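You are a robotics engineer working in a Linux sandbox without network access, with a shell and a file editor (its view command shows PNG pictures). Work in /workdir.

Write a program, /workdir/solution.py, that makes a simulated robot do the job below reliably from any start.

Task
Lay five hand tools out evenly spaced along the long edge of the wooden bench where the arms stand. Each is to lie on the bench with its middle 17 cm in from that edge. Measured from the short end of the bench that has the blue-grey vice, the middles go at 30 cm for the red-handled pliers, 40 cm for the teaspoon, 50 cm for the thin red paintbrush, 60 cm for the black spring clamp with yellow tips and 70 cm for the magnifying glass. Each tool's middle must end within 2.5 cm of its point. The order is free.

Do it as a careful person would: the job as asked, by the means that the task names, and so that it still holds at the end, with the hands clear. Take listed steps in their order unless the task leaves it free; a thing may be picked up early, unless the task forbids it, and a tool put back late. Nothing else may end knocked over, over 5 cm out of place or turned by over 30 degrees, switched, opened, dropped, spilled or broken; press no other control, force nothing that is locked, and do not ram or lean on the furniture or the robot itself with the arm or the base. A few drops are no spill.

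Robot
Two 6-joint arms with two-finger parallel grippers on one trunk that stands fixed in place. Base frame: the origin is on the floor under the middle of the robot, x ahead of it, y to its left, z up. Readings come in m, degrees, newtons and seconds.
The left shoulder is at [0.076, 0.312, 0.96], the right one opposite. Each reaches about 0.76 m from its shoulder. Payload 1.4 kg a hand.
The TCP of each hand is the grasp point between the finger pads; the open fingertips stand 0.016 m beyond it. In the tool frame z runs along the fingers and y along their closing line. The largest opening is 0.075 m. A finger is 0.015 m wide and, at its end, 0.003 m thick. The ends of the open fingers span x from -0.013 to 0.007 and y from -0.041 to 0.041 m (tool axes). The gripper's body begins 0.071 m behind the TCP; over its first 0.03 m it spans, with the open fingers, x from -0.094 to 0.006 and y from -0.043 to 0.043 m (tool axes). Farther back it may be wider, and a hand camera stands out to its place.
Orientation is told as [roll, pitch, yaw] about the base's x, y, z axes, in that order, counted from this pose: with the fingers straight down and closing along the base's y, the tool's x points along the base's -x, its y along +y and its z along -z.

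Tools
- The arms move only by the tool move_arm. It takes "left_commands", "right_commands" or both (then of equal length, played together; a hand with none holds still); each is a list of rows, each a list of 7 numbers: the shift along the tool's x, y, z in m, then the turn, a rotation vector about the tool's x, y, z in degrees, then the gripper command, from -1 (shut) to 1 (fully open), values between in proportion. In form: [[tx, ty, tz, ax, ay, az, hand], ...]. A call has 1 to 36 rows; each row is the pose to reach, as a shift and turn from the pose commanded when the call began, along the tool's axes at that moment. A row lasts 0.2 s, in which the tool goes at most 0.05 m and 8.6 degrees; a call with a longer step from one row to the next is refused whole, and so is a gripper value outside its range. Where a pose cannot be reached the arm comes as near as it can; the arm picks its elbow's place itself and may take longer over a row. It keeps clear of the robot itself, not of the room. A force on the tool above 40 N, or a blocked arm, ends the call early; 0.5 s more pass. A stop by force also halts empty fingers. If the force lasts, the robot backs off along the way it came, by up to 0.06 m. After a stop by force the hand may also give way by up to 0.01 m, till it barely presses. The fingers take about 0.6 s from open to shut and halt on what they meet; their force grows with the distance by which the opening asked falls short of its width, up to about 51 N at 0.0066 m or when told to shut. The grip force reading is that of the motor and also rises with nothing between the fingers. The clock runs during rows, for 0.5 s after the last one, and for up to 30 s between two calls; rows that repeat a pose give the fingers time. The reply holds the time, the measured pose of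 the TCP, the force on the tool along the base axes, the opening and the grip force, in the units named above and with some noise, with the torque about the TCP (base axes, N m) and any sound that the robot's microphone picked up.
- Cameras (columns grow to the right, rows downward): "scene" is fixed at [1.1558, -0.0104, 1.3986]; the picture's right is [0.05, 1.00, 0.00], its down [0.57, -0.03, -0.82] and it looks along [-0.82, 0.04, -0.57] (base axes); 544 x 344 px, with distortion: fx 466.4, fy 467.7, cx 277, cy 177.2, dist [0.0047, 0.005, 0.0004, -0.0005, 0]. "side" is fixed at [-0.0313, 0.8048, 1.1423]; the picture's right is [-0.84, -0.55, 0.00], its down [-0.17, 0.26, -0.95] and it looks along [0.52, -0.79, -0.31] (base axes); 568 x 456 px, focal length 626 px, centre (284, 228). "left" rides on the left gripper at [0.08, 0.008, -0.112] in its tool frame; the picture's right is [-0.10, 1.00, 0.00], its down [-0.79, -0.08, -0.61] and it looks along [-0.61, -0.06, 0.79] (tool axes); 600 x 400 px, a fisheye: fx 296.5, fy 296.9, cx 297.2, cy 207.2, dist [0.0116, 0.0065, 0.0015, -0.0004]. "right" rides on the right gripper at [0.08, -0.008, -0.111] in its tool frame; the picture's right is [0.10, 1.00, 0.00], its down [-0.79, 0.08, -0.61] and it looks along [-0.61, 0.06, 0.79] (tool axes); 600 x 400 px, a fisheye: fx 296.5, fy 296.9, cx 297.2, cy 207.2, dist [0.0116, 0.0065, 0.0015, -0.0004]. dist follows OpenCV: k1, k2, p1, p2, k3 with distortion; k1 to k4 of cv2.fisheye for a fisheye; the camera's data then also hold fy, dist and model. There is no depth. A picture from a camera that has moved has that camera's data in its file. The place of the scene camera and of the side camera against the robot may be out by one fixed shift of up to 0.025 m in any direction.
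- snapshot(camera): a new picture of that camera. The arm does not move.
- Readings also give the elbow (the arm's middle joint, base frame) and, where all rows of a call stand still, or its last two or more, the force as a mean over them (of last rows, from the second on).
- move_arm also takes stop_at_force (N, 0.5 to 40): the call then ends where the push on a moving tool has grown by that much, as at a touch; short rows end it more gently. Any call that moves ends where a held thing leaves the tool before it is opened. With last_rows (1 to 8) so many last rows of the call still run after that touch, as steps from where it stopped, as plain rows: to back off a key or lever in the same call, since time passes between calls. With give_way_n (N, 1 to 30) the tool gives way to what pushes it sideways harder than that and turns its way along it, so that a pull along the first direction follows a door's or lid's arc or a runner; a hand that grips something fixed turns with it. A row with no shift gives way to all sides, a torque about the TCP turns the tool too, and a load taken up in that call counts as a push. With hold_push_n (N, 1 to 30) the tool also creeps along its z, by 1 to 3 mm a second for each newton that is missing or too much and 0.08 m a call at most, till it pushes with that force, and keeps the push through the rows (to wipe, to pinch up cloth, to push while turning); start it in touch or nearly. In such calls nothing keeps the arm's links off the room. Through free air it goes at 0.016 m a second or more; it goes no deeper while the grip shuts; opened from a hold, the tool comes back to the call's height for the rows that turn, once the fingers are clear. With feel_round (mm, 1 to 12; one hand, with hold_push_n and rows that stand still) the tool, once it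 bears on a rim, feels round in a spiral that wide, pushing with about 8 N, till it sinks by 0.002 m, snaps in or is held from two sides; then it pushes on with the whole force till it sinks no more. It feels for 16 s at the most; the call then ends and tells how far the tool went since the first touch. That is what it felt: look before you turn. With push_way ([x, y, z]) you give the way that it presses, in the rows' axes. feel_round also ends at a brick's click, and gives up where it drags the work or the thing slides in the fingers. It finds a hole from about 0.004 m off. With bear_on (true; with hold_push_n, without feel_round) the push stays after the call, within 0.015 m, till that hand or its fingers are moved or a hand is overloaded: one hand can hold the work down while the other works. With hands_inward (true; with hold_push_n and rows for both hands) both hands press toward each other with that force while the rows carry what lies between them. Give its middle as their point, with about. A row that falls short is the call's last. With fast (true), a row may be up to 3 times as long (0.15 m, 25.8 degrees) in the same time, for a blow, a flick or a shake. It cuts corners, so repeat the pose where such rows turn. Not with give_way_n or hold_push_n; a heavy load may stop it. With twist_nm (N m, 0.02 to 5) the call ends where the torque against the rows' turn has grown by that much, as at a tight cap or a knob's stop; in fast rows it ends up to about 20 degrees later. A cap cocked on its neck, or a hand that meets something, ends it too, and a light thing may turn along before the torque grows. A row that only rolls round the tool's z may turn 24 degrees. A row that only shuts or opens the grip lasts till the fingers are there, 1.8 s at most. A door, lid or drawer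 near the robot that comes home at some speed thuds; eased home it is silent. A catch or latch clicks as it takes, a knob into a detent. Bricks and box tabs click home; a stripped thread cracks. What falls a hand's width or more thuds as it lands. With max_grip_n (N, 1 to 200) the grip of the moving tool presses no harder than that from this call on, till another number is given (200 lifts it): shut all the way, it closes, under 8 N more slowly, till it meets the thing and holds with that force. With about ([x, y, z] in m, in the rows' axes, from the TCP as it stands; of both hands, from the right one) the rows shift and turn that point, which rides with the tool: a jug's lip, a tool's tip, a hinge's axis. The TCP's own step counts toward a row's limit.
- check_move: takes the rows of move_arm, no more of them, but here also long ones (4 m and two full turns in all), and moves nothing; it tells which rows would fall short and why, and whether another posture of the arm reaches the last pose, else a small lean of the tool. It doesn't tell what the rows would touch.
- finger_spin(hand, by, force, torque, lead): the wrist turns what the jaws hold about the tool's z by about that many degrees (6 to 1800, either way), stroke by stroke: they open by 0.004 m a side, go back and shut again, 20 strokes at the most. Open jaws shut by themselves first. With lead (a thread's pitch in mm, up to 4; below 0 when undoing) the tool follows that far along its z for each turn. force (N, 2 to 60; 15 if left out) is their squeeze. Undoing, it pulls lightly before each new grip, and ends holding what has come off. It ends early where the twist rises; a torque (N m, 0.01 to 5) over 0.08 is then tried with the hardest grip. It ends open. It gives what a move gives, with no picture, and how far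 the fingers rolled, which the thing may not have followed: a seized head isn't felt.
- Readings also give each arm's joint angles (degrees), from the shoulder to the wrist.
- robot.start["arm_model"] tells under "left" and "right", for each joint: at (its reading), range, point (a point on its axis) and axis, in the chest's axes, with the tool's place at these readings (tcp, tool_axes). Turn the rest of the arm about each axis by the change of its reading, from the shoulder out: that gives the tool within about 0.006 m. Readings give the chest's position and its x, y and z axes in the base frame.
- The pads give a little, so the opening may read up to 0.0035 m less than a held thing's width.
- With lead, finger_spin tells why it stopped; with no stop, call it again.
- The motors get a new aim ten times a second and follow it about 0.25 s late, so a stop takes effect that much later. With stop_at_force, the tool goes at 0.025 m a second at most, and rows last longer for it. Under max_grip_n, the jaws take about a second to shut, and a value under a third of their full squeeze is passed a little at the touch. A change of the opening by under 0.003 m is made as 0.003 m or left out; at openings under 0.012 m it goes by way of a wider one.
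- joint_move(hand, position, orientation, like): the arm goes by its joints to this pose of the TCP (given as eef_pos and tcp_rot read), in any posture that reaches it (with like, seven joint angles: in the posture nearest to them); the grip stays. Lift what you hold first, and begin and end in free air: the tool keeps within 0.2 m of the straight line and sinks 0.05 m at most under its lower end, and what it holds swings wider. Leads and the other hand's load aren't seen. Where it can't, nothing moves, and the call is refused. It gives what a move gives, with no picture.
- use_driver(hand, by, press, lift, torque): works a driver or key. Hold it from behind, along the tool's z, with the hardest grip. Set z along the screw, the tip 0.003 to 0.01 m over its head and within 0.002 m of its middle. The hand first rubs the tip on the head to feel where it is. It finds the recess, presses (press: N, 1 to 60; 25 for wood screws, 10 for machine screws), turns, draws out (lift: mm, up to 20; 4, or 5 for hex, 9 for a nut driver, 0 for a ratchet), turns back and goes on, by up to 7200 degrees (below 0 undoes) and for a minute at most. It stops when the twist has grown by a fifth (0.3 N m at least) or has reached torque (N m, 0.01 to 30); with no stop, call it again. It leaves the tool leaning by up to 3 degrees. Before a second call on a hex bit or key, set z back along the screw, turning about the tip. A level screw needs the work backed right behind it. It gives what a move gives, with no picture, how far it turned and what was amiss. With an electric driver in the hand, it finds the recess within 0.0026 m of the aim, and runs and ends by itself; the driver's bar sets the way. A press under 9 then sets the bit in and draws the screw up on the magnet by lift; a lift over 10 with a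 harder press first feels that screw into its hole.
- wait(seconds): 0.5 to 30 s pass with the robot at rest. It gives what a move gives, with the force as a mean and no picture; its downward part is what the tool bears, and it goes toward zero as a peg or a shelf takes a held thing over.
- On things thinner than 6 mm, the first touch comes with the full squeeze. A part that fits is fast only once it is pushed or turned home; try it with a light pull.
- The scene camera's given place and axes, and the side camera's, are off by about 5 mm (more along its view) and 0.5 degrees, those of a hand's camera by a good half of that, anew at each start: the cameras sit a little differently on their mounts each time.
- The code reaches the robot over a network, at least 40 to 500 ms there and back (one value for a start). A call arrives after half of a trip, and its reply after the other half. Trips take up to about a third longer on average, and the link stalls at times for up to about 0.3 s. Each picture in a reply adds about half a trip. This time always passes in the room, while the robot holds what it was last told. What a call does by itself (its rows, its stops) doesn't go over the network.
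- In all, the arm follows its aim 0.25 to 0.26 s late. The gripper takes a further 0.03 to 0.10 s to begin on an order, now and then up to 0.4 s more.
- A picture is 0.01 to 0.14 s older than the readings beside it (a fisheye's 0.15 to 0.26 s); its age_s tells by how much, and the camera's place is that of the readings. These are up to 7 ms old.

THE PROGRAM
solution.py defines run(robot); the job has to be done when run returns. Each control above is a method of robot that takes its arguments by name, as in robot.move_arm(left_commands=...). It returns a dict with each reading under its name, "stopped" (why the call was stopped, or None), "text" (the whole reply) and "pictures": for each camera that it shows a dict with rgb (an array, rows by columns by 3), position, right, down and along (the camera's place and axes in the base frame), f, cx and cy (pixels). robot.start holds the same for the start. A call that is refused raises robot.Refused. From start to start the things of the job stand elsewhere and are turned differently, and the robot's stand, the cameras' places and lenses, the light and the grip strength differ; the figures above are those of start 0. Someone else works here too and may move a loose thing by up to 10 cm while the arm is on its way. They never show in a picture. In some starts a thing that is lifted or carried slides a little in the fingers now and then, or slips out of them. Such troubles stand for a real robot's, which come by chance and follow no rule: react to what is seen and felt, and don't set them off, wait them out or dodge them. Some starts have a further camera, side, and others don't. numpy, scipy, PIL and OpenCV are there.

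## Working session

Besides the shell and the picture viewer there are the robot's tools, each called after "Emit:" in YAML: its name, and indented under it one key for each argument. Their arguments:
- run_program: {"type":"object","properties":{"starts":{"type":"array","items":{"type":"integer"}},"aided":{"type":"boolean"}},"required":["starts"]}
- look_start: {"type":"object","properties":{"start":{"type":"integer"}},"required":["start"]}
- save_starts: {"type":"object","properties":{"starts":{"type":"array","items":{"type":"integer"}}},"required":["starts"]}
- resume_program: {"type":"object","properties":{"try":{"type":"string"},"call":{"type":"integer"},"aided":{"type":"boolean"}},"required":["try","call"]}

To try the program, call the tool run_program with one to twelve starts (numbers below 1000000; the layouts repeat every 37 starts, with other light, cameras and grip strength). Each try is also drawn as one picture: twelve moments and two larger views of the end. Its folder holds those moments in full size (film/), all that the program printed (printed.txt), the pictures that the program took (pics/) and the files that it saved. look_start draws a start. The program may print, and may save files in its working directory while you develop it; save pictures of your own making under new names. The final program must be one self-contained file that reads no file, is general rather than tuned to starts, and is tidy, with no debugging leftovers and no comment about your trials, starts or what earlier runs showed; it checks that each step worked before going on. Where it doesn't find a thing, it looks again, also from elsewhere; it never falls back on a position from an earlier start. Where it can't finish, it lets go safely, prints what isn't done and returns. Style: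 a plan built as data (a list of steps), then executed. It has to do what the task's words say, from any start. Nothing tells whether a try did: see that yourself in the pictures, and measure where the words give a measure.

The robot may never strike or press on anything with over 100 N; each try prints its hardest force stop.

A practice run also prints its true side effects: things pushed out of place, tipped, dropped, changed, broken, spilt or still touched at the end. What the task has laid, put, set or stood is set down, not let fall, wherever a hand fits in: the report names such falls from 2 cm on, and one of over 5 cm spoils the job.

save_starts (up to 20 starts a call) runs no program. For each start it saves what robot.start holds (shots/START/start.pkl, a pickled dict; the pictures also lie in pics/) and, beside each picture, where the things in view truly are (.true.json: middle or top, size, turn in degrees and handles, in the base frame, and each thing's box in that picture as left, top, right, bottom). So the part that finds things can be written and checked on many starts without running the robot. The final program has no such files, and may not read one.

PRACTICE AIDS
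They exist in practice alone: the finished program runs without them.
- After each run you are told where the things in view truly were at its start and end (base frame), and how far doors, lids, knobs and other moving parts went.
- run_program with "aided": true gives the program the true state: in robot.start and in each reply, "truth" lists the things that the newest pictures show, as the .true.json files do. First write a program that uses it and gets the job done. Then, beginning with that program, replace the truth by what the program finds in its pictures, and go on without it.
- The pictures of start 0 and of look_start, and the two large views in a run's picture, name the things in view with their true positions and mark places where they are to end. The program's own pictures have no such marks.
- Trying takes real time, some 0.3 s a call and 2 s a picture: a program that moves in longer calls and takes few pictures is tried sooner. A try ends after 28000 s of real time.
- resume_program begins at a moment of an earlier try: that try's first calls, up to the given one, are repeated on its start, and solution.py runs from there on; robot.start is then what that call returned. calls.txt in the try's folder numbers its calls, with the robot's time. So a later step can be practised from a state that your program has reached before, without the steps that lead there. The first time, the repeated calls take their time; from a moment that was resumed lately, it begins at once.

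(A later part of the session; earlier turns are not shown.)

Emit:
run_program:
  starts: [0]
  aided: true

```text
start 0: the program ran to its end; ended at 40 s after 27 calls; force stops 0; side effects: none; picture: runs/002_start0/film.png
truly, at the start (base frame, m): pliers middle [0.473, 0.333, 0.758], turned 160.0 degrees; bare bench strip top [0.505, -0.2, 0.75], turned 90.0 degrees; teaspoon middle [0.517, 0.098, 0.757], turned -165.0 degrees; flux brush middle [0.438, 0.013, 0.753], turned 160.0 degrees; spring clamp middle [0.555, -0.098, 0.763], turned -165.0 degrees; magnifying glass middle [0.458, -0.273, 0.759], turned -145.0 degrees; lilac case lid middle [0.722, -0.047, 0.822], turned to -0.0 degrees (shut 0.0, open 105.0); lilac case middle [0.722, -0.047, 0.784], turned 90.0 degrees; steel heat shield middle [0.739, -0.195, 0.785], turned 90.0 degrees
truly, at the end (base frame, m): pliers middle [0.473, 0.333, 0.758], turned 160.0 degrees; bare bench strip top [0.505, -0.2, 0.75], turned 90.0 degrees; teaspoon middle [0.517, 0.098, 0.757], turned -165.0 degrees; flux brush middle [0.438, 0.013, 0.753], turned 160.0 degrees; spring clamp middle [0.555, -0.098, 0.763], turned -165.0 degrees; magnifying glass middle [0.458, -0.273, 0.759], turned -145.0 degrees; steel heat shield middle [0.739, -0.195, 0.785], turned 90.0 degrees; quench bowl middle [0.755, -0.325, 0.773], turned 90.0 degrees
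truly, parts that move: lilac case lid turns from 0 (shut) to 105 (open) degrees: -0 at the start, -0 to -0 on the way, -0 at the end; torch gas knob turns from 0 (shut) to 120 (open) degrees: 0 at the start, 0 to 0 on the way, 0 at the end; vice jaw slides from 0 (shut) to 38 (open) mm: 0 at the start, 0 to 0 on the way, 0 at the end; third hand swivel turns from -80 (shut) to 80 (open) degrees: 0 at the start, 0 to 0 on the way, 0 at the end; third hand arm turns from -25 (shut) to 50 (open) degrees: 0 at the start, 0 to 0 on the way, 0 at the end; lamp button slides from 0 (shut) to 3 (open) mm: -0 at the start, -0 to -0 on the way, -0 at the end
0.641594409942627
dict_keys(['stopped', 'text', 't', 'left_eef_pos', 'left_tcp_rot', 'left_force', 'left_mean force', 'left_moment', 'left_gripper_width', 'left_grasp_force', 'left_joint angles', 'left_elbow', 'right_eef_pos', 'right_tcp_rot', 'right_force', 'right_mean force', 'right_moment', 'right_gripper_width', 'right_grasp_force', 'right_joint angles', 'right_elbow', 'chest position', 'chest axes', 'truth', 'pictures']) t: 38.3
left_eef_pos: [0.3225, 0.4965, 0.9942]
left_tcp_rot: [0.0, -1.0, 0.3]
left_force: [0.3, 0.4, 0.5]
left_mean force: [-0.12, 0.11, -0.04]
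left_moment: [0.0, 0.0, 0.05]
left_gripper_width: 0.0749
left_grasp_force: 0.1
left_joint angles: [-33.0, 19.9, 0.0, 77.8, 81.5, 89.4, -32.7]
left_elbow: [0.152, 0.3599, 1.2078]
right_eef_pos: [0.4967, -0.5257, 0.8596]
right_tcp_rot: [-1.3, -3.4, 0.1]
right_force: [-1.1, 1.4, -0.2]
right_mean force: [-0.96, 0.44, -0.13]
right_moment: [-0.06, -0.09, 0.03]
right_gripper_width: 0.0
right_grasp_force: 33.3
right_joint angles: [-25.2, 72.0, 0.0, 18.0, 86.5, 89.7, -25.2]
right_elbow: [0.3051, -0.415, 1.042]
chest position: [0.0, 0.0001, 0.9599]
chest axes: [[1.0, 0.0, 0.0], [0.0, 1.0, 0.0], [0.0, 0.0, 1.0]]
dict_keys(['stopped', 'text', 'right hand would fall short', 'truth', 'pictures']) right hand would fall short: row 1 (row 1: joint 4 at its end (1 is at the shoulder); short by 0.399 m and 0.0 degrees; no clear posture reaches the last pose from here)
dict_keys(['stopped', 'text', 't', 'left_eef_pos', 'left_tcp_rot', 'left_force', 'left_moment', 'left_gripper_width', 'left_grasp_force', 'left_joint angles', 'left_elbow', 'right_eef_pos', 'right_tcp_rot', 'right_force', 'right_moment', 'right_gripper_width', 'right_grasp_force', 'right_joint angles', 'right_elbow', 'chest position', 'chest axes', 'truth', 'pictures']) t: 40.4
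left_eef_pos: [0.3225, 0.4964, 0.9942]
left_tcp_rot: [0.0, -1.0, 0.3]
left_force: [0.3, -0.4, -0.1]
left_moment: [0.01, -0.03, 0.04]
left_gripper_width: 0.0749
left_grasp_force: 0.1
left_joint angles: [-32.9, 19.9, 0.0, 77.8, 81.5, 89.4, -32.7]
left_elbow: [0.152, 0.3599, 1.2078]
right_eef_pos: [0.351, -0.2988, 0.9487]
right_tcp_rot: [0.3, 0.5, 0.3]
right_force: [7.2, -0.8, 1.7]
right_moment: [0.06, 0.03, 0.01]
right_gripper_width: 0.0
right_grasp_force: 33.7
right_joint angles: [0.0, 14.6, 0.0, 95.3, 70.6, 89.7, -0.3]
right_elbow: [0.1459, -0.3, 1.216]
chest position: [0.0, 0.0001, 0.9599]
chest axes: [[1.0, 0.0, 0.0], [0.0, 1.0, 0.0], [0.0, 0.0, 1.0]]
['Refused', 'start']
```

```bash
cd /workdir; ls -R runs/002_start0 | head -80; cat runs/002_start0/printed.txt | head -90; cat runs/002_start0/calls.txt | cut -c1-200
```

```text
runs/002_start0:
calls.txt
film
film.png
log.pkl
pics
printed.txt
solution.py

runs/002_start0/film:
00_0s.png
01_6s.png
02_6s.png
03_11s.png
04_17s.png
05_22s.png
06_22s.png
07_28s.png
08_35s.png
09_37s.png
10_37s.png
11_40s.png

runs/002_start0/pics:
000_left.json
000_left.png
000_right.json
000_right.png
000_scene.json
000_scene.png
000_side.json
000_side.png
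030_scene.json
030_scene.png
s left t 1.5 cmd [0.43 0.49 1.  ] err [-59.3  -3.3  -0.1] rot [0.4, -0.2, -0.1] F [-6.1, -1.7, -3.1] w 0.0749 0.0 None []
t: 1.5
left_eef_pos: [0.3707, 0.4867, 0.9999]
left_tcp_rot: [0.4, -0.2, -0.1]
left_force: [-6.1, -1.7, -3.1]
left_moment: [0.05, -0.06, -0.1]
left_gripper_width: 0.0749
left_grasp_force: 0.0
left_joint angles: [-27.6, 30.0, 0.0, 61.8, 87.7, 90.3, -27.7]
left_elbow: [0.195, 0.371, 1.189]
left hand out of reach, approached as far as the arm can: row 4 (row 4: joint 4 at its end (1 is at the shoulder); short by 0.019 m and 0.0 degrees)
right_eef_pos: [0.3205, -0.0895, 0.9306]
right_tcp_rot: [0.5, 0.0, 0.1]
right_force: [-1.2, 0.9, -0.5]
right_moment: [0.0, 0.01, 0.01]
right_gripper_width: 0.0749
right_grasp_force: 0.0
right_joint angles: [34.5, 22.0, 0.0, 89.5, 68.2, 89.6, 34.4]
right_elbow: [0.1578, -0.233, 1.205]
left joints allow a turn about the tool's z of: [90.0, -20.0]
chest position: [0.0, 0.0001, 0.9599]
chest axes: [[1.0, -0.0001, 0.0], [0.0001, 1.0, 0.0], [0.0, 0.0, 1.0]]
dict_keys(['stopped', 'text', 't', 'left_eef_pos', 'left_tcp_rot', 'left_force', 'left_moment', 'left_gripper_width', 'left_grasp_force', 'left_joint angles', 'left_elbow', 'left hand out of reach, approached as far as the arm can', 'right_eef_pos', 'right_tcp_rot', 'right_force', 'right_moment', 'right_gripper_width', 'right_grasp_force', 'right_joint angles', 'right_elbow', "left joints allow a turn about the tool's z of", 'chest position', 'chest axes', 'truth', 'pictures']) 2.4344565868377686
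s right t 3.9 cmd [ 0.43 -0.36  1.  ] err [-10.2  17.5  -2.8] rot [-0.3, -0.7, -0.2] F [-9.6, 0.9, -4.4] w 0.0749 0.0 None []
s left t 5.8 cmd [0.43 0.29 1.  ] err [-55.8  -2.3  -5.4] rot [0.0, 0.5, -0.2] F [2.4, 0.1, -0.5] w 0.0749 0.0 None []
s left t 7.6 cmd [0.43 0.09 1.  ] err [-57.4   7.6  -5. ] rot [-0.3, -0.4, -0.3] F [1.7, -1.0, 1.0] w 0.0749 0.0 None []
s left t 9.6 cmd [0.48 0.21 0.9 ] err [-57.2   7.3  -8.6] rot [0.2, -14.7, 0.2] F [5.9, -2.9, 0.3] w 0.0749 0.2 None []
s left t 11.2 cmd [0.48 0.21 0.82] err [-53.3   6.2  -2.5] rot [-0.1, -15.9, 0.3] F [-1.2, 0.0, 1.5] w 0.0382 0.1 None []
touch left t 12.7 cmd [0.48 0.21 0.79] err [-53.3   6.1  -3.2] rot [-0.1, -15.7, 0.3] F [0.4, 0.0, 1.1] w 0.0382 0.0 None []
touch left t 14.1 cmd [0.48 0.21 0.78] err [-52.5   5.7  -1.8] rot [-0.1, -15.9, 0.3] F [-0.7, -0.9, 1.9] w 0.0382 0.1 None []
touch left t 15.5 cmd [0.48  0.21  0.775] err [-53.3   6.   -1.6] rot [-0.1, -15.9, 0.3] F [0.2, 0.0, 1.2] w 0.0382 0.0 None []
touch left t 16.9 cmd [0.48 0.21 0.77] err [-52.6   6.2  -1.4] rot [-0.1, -15.9, 0.3] F [-0.1, -0.4, 1.6] w 0.0382 0.1 None []
touch left t 18.2 cmd [0.48  0.21  0.765] err [-52.2   6.4  -0.5] rot [-0.1, -15.9, 0.3] F [-0.6, -0.3, 3.0] w 0.0382 0.1 None []
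touch left t 19.6 cmd [0.48 0.21 0.76] err [-52.3   6.4   4.3] rot [-0.1, -15.9, 0.3] F [-2.2, 0.7, 6.6] w 0.0382 0.2 None []
touch left t 21.0 cmd [0.48  0.21  0.755] err [-52.3   6.4   9.1] rot [-0.2, -15.8, 0.3] F [-3.4, 0.1, 9.4] w 0.0378 0.0 None []
touch left t 22.4 cmd [0.48 0.21 0.75] err [-52.2   6.   13.9] rot [-0.2, -15.8, 0.3] F [-3.0, 0.3, 12.8] w 0.0378 0.0 None []
s left t 23.8 cmd [0.48 0.21 0.82] err [-57.1   6.4 -10.8] rot [0.0, -14.8, 0.1] F [-3.3, 0.9, -1.9] w 0.0382 0.0 None []
s left t 26.7 cmd [0.38 0.49 1.  ] err [-58.3   5.6  -5.7] rot [0.0, -1.0, 0.2] F [-5.8, -4.2, -3.2] w 0.0749 0.1 None []
s right t 28.2 cmd [ 0.43 -0.16  1.  ] err [-11.1 -54.4  -4.2] rot [0.2, -0.9, 0.4] F [-7.1, -1.6, -3.2] w 0.0749 0.1 None []
s right t 29.2 cmd [0.43 0.04 1.  ] err [ -12.3 -225.4   -7. ] rot [0.4, -1.1, 0.0] F [-7.6, -1.8, -3.8] w 0.0749 0.1 None []
s right t 31.4 cmd [ 0.5  -0.16  0.9 ] err [ -10.4 -222.8   -4.7] rot [-0.3, -1.4, -0.4] F [-8.1, 1.3, -1.3] w 0.0749 0.1 None []
s right t 33.0 cmd [ 0.5  -0.41  0.82] err [  -6.7 -113.6   25.7] rot [-0.3, -1.6, 0.1] F [-0.2, 0.7, -0.9] w 0.0 33.1 None []
touch right t 34.5 cmd [ 0.5  -0.41  0.74] err [  -8.5 -112.9   92.6] rot [-0.2, -0.9, 0.0] F [2.7, -0.6, -0.9] w 0.0 32.8 stopped in row 4 (right hand): the force on the tool changed by as much as was asked; the commanded pose now lies on the row's line, as far along as the tool got []
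still right t 35.8 cmd [ 0.5  -0.41  0.74] err [  -8.5 -112.9   92.7] rot [-0.2, -0.9, 0.0] F [3.5, -0.5, -0.9] w 0.0 33.2 None []
up right t 36.7 cmd [ 0.5  -0.41  0.79] err [  -3.5 -115.6   69.5] rot [-1.3, -3.3, 0.1] F [-1.6, 0.9, 0.6] w 0.0 33.0 None []
dict_keys(['stopped', 'text', 'taken', 'truth', 'pictures']) taken 0.641594409942627
dict_keys(['stopped', 'text', 't', 'left_eef_pos', 'left_tcp_rot', 'left_force', 'left_mean force', 'left_moment', 'left_gripper_width', 'left_grasp_force', 'left_joint angles', 'left_elbow', 'right_eef_pos', 'right_tcp_rot', 'right_force', 'right_mean force', 'right_moment', 'right_gripper_width', 'right_grasp_force', 'right_joint angles', 'right_elbow', 'chest position', 'chest axes', 'truth', 'pictures']) t: 38.3
left_eef_pos: [0.3225, 0.4965, 0.9942]
left_tcp_rot: [0.0, -1.0, 0.3]
left_force: [0.3, 0.4, 0.5]
left_mean force: [-0.12, 0.11, -0.04]
left_moment: [0.0, 0.0, 0.05]
left_gripper_width: 0.0749
left_grasp_force: 0.1
left_joint angles: [-33.0, 19.9, 0.0, 77.8, 81.5, 89.4, -32.7]
left_elbow: [0.152, 0.3599, 1.2078]
right_eef_pos: [0.4967, -0.5257, 0.8596]
right_tcp_rot: [-1.3, -3.4, 0.1]
right_force: [-1.1, 1.4, -0.2]
right_mean force: [-0.96, 0.44, -0.13]
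right_moment: [-0.06, -0.09, 0.03]
right_gripper_width: 0.0
right_grasp_force: 33.3
right_joint angles: [-25.2, 72.0, 0.0, 18.0, 86.5, 89.7, -25.2]
right_elbow: [0.3051, -0.415, 1.042]
chest position: [0.0, 0.0001, 0.9599]
chest axes: [[1.0, 0.0, 0.0], [0.0, 1.0, 0.0], [0.0, 0.0, 1.0]]
dict_keys(['stopped', 'text', 'right hand would fall short', 'truth', 'pictures']) right hand would fall short: row 1 (row 1: joint 4 at its end (1 is at the shoulder); short by 0.399 m and 0.0 degrees; no clear posture reaches the last pose from here)
dict_keys(['stopped', 'text', 't', 'left_eef_pos', 'left_tcp_rot', 'left_force', 'left_moment', 'left_gripper_width', 'left_grasp_force', 'left_joint angles', 'left_elbow', 'right_eef_pos', 'right_tcp_rot', 'right_force', 'right_moment', 'right_gripper_width', 'right_grasp_force', 'right_joint angles', 'right_elbow', 'chest position', 'chest axes', 'truth', 'pictures']) t: 40.4
left_eef_pos: [0.3225, 0.4964, 0.9942]
left_tcp_rot: [0.0, -1.0, 0.3]
left_force: [0.3, -0.4, -0.1]
left_moment: [0.01, -0.03, 0.04]
left_gripper_width: 0.0749
left_grasp_force: 0.1
left_joint angles: [-32.9, 19.9, 0.0, 77.8, 81.5, 89.4, -32.7]
left_elbow: [0.152, 0.3599, 1.2078]
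right_eef_pos: [0.351, -0.2988, 0.9487]
right_tcp_rot: [0.3, 0.5, 0.3]
right_force: [7.2, -0.8, 1.7]
right_moment: [0.06, 0.03, 0.01]
right_gripper_width: 0.0
right_grasp_force: 33.7
right_joint angles: [0.0, 14.6, 0.0, 95.3, 70.6, 89.7, -0.3]
right_elbow: [0.1459, -0.3, 1.216]
chest position: [0.0, 0.0001, 0.9599]
chest axes: [[1.0, 0.0, 0.0], [0.0, 1.0, 0.0], [0.0, 0.0, 1.0]]
['Refused', 'start']
1 1.5 s move_arm
2 3.9 s move_arm
3 5.8 s move_arm
4 7.6 s move_arm
5 9.6 s move_arm
6 11.2 s move_arm
7 12.7 s move_arm
8 14.1 s move_arm
9 15.5 s move_arm
10 16.9 s move_arm
11 18.2 s move_arm
12 19.6 s move_arm
13 21.0 s move_arm
14 22.4 s move_arm
15 23.8 s move_arm
16 26.7 s move_arm
17 28.2 s move_arm
18 29.2 s move_arm
19 31.4 s move_arm
20 33.0 s move_arm
21 34.5 s move_arm
22 35.8 s move_arm
23 36.7 s move_arm
24 36.9 s snapshot
25 38.3 s wait
26 38.6 s check_move
27 40.4 s joint_move
```

View /workdir/runs/002_start0/film.png

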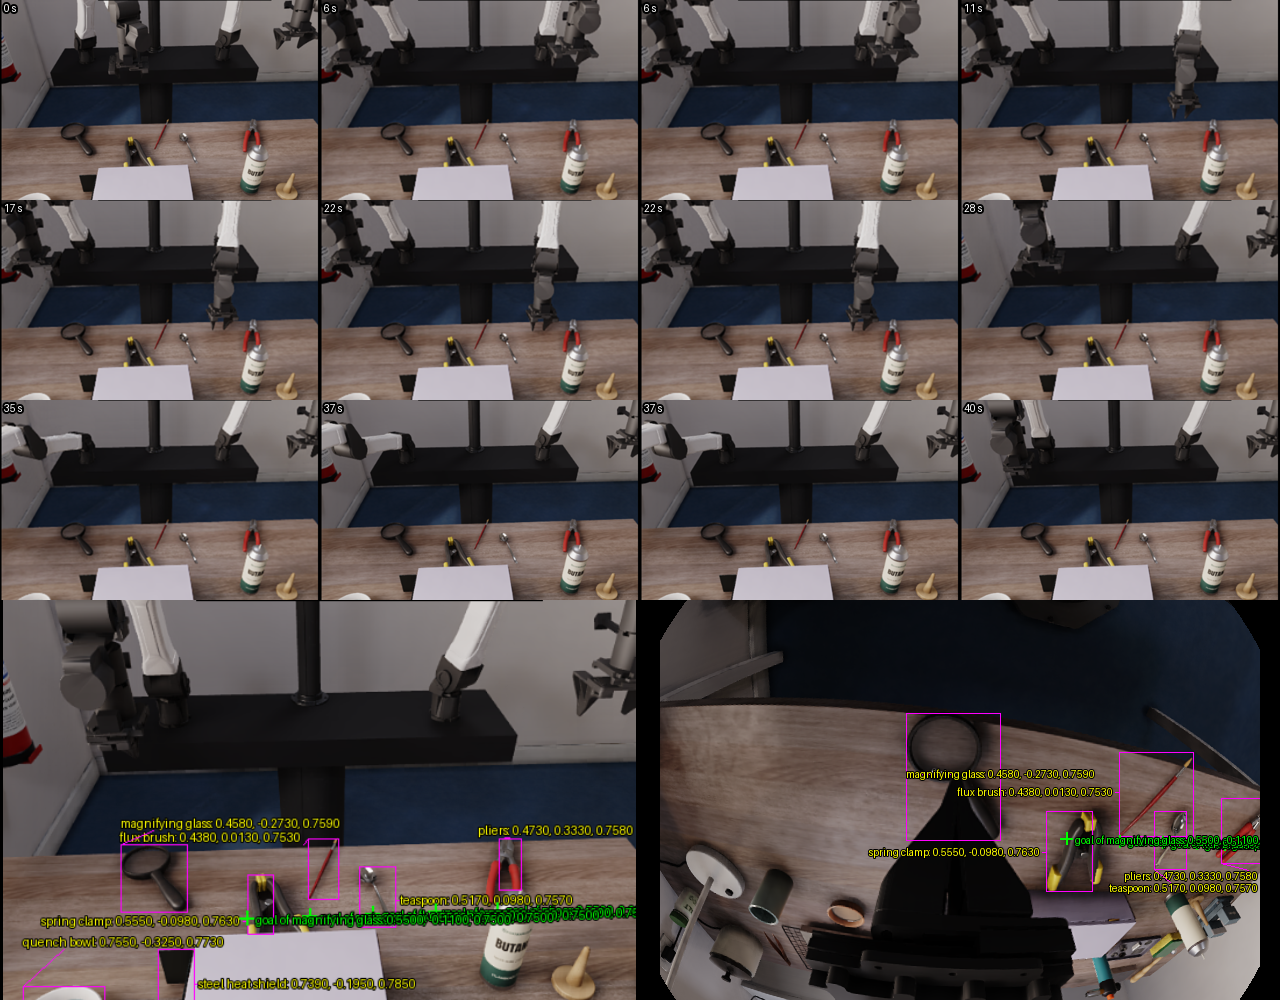

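```bash
cd /workdir; cat > kin.py <<'E'
import numpy as np
from scipy.spatial.transform import Rotation as Rot
from scipy.optimize import least_squares
R0=np.diag([-1.,1,-1])
def rpy(r,p,y): return Rot.from_euler('xyz',[r,p,y],degrees=True).as_matrix()@R0
class Kin:
    def __init__(s,start,side):
        m=start['arm_model'][side];s.idx=[0,1,3,4,5,6]
        s.at=np.array(m['at'])[s.idx];s.rng=np.array(m['range'])[s.idx]
        c=np.array(start['chest position'])
        s.pt=np.array(m['point'])[s.idx]+c;s.ax=np.array(m['axis'])[s.idx];s.ax/=np.linalg.norm(s.ax,axis=1)[:,None]
        s.tcp=np.array(m['tcp'])+c;s.R=Rot.from_matrix(np.array(m['tool_axes']).T).as_matrix()
    def fk(s,q,full=False):
        R=np.eye(3);t=np.zeros(3);P=[];A=[]
        Rs=Rot.from_rotvec(s.ax*np.radians(q-s.at)[:,None]).as_matrix()
        for Ri,p in zip(Rs,s.pt):
            P.append(R@p+t);t=t+R@(p-Ri@p);R=R@Ri
        if full: return R@s.tcp+t,R@s.R,np.array(P)
        return R@s.tcp+t,R@s.R
    def ik(s,p,R,q0=None,margin=0):
        def f(q):
            a,B=s.fk(q);return np.r_[(a-p)*1000,Rot.from_matrix(B@R.T).as_rotvec(degrees=True)*3]
        lo,hi=s.rng[:,0]+margin,s.rng[:,1]-margin
        r=least_squares(f,np.clip(s.at if q0 is None else q0,lo+.01,hi-.01),bounds=(lo,hi),max_nfev=60)
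        return r.x,np.linalg.norm(r.fun)
E
python3 - <<'E'
from kin import *
import pickle
np.set_printoptions(precision=1,suppress=True,linewidth=170)
L=pickle.load(open('runs/002_start0/log.pkl','rb'))
st=L[0]['r']
K={s:Kin(st,s) for s in('left','right')}
for e in L[1::3]:
    k=K[e['side']];r=e['r'];q=np.array(r[e['side']+'_joint angles'])[k.idx]
    p,R=k.fk(q);print((p-r[e['side']+'_eef_pos'])*1000,Rot.from_matrix(R@rpy(*r[e['side']+'_tcp_rot']).T).as_rotvec(degrees=True))
k=K['left']
for pitch in [20,10,0,-10,-20,-30,-40]:
    out=[]
    for z in [0.765,0.8,0.85,0.9,0.95,1.0,1.05,1.1]:
        ok=[]
        q=None
        for x in np.arange(0.2,0.8,0.01):
            q,e=k.ik(np.array([x,0.3,z]),rpy(0,pitch,0),q,margin=4)
            if e<0.5: ok.append(x-0.06)
        out.append('%.2f:%.2f-%.2f'%(z,min(ok),max(ok)) if ok else '-')
    print(pitch,out)
print(k.fk(np.array([0,40,60,70,90,0.]),True)[2]*1000,k.fk(np.array([0,40,60,70,90,0.]))[0]*1000,k.fk(np.array([0,40,60,70,90,0.]))[1])
E
```

```text
[ 0.1 -0.   0.3] [ 0.1 -0.1 -0. ]
[-0.1 -0.1 -0.1] [-0.  0. -0.]
[-0.1 -0.1 -0.1] [ 0.1  0.  -0.1]
[ 0.2  0.3 -0.1] [-0.  -0.1 -0. ]
[ 0.1 -0.3 -0.3] [ 0.  -0.1 -0. ]
[ 0.1  0.1 -0.3] [-0.1  0.   0.1]
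[ 0.2  0.5 -0.1] [ 0.1 -0.1  0.1]
[0.  0.2 0.1] [ 0.1 -0.   0. ]
20 ['0.77:0.14-0.39', '0.80:0.14-0.38', '0.85:0.14-0.35', '0.90:0.14-0.31', '0.95:0.14-0.21', '-', '-', '-']
10 ['0.77:0.14-0.44', '0.80:0.14-0.43', '0.85:0.14-0.41', '0.90:0.14-0.38', '0.95:0.14-0.32', '-', '-', '-']
0 ['0.77:0.14-0.49', '0.80:0.14-0.48', '0.85:0.14-0.47', '0.90:0.14-0.44', '0.95:0.14-0.40', '1.00:0.14-0.32', '-', '-']
-10 ['0.77:0.14-0.53', '0.80:0.14-0.52', '0.85:0.14-0.51', '0.90:0.14-0.50', '0.95:0.14-0.47', '1.00:0.14-0.42', '1.05:0.20-0.32', '-']
-20 ['0.77:0.16-0.57', '0.80:0.14-0.57', '0.85:0.14-0.56', '0.90:0.14-0.54', '0.95:0.14-0.52', '1.00:0.14-0.49', '1.05:0.14-0.44', '1.10:0.26-0.31']
-30 ['0.77:0.20-0.61', '0.80:0.18-0.61', '0.85:0.14-0.60', '0.90:0.14-0.59', '0.95:0.14-0.56', '1.00:0.14-0.54', '1.05:0.14-0.50', '1.10:0.15-0.45']
-40 ['0.77:0.25-0.65', '0.80:0.23-0.65', '0.85:0.14-0.64', '0.90:0.14-0.63', '0.95:0.14-0.61', '1.00:0.14-0.59', '1.05:0.14-0.56', '1.10:0.14-0.51']
[[  60.   300.1  919. ]
 [  80.   300.   959.9]
 [ 249.7  300.1 1162.1]
 [ 501.4  300.1 1178.7]
 [ 553.2  300.1 1112.6]
 [ 520.3  300.1 1071. ]] [499.7 300.2 934.3] [[-1.   0.   0.2]
 [ 0.   1.   0. ]
 [-0.2  0.  -1. ]]
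```

```bash
cd /workdir; cat > lib1.py <<'E'
import pickle, time
LOG=[]
class Arm:
    def __init__(s,robot,side):
        s.robot=robot;s.side=side;s.r=robot.start;s.k=Kin(robot.start,side)
        s.sync();s.g=1
    def sync(s):
        s.p=np.array(s.r[s.side+'_eef_pos']);s.R=rpy(*s.r[s.side+'_tcp_rot'])
    def go(s,p,R,g=None,step=0.04,hold=2,tag='',**kw):
        g=s.g if g is None else g
        q,e=s.k.ik(np.array(p),R,margin=2)
        if e>0.5: print('unreachable',s.side,p,e);return None
        d=s.R.T@(np.array(p)-s.p); w=Rot.from_matrix(s.R.T@R).as_rotvec(degrees=True)
        n=int(max(1,np.ceil(np.linalg.norm(d)/step),np.ceil(np.linalg.norm(w)/8)))
        rows=[[*(d*k/n),*(w*k/n),g] for k in list(range(1,n+1))+[n]*hold]
        rows=[[float(v) for v in r] for r in rows]
        r=s.robot.move_arm(**{s.side+'_commands':rows},**kw)
        s.p=np.array(p,float);s.R=R;s.g=g;s.r=r
        k=s.side
        print(tag,k,'t',r['t'],'cmd',np.round(s.p,4),'err',np.round((np.array(r[k+'_eef_pos'])-s.p)*1000,1),np.round(Rot.from_matrix(rpy(*r[k+'_tcp_rot'])@R.T).as_rotvec(degrees=True),1),'F',r[k+'_force'],'w',r[k+'_gripper_width'],r[k+'_grasp_force'],r['stopped'],[a+str(r[a]) for a in r if 'reach' in a or 'clear' in a])
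        if r['stopped'] or 'out of reach' in r['text']: s.sync()
        return r
    def look(s,tag,cam=None):
        r=s.robot.snapshot(camera=cam or s.side)
        LOG.append(dict(tag=tag,side=s.side,cam=cam or s.side,r=s.r,pic=r['pictures'][cam or s.side],truth=r.get('truth')))
        return r
def save(): pickle.dump(LOG,open('log.pkl','wb'))
E
cat kin.py lib1.py > solution.py; cat >> solution.py <<'E'
def run(robot):
    LOG.append(dict(tag='start',r=robot.start))
    T={t['name']:t for t in robot.start['truth']}
    xe=T['bare bench strip']['top'][0]-0.125; ye=T['bare bench strip']['top'][1]+0.79
    L=Arm(robot,'left');R=Arm(robot,'right')
    R.go([0.3,-0.35,0.97],rpy(0,-10,0))
    for y in [0.05,0.2,0.35,0.5]:
        if L.go([xe+0.02,ye-y,0.98],rpy(0,-12,0),tag='s'): L.look('survey')
    for A,names in((L,['flux brush','teaspoon','pliers']),(R,['magnifying glass','spring clamp'])):
        if A is R:
            L.go([0.3,0.4,0.97],rpy(0,-10,0))
            for y in [0.55,0.7,0.85,1.0]:
                if R.go([xe+0.02,ye-y,0.98],rpy(0,-15,0),tag='s'): R.look('survey')
        for n in names:
            t=T[n];yaw=(t['yaw']+180+180)%360-180
            c=np.array(t['centre']);u=np.array([np.cos(np.radians(yaw)),np.sin(np.radians(yaw)),0])
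            for back,h in[(0.03,0.14),(0.02,0.07)]:
                if A.go(c-back*u+[0,0,h],rpy(0,-28,yaw),tag=n): A.look(n)
            A.look('side','side')
            A.go(A.p+[-0.03,0,0.08],A.R)
    R.go([0.3,-0.35,0.97],rpy(0,-10,0));R.look('scene','scene')
    save()
E
```

```text
(no output)
```

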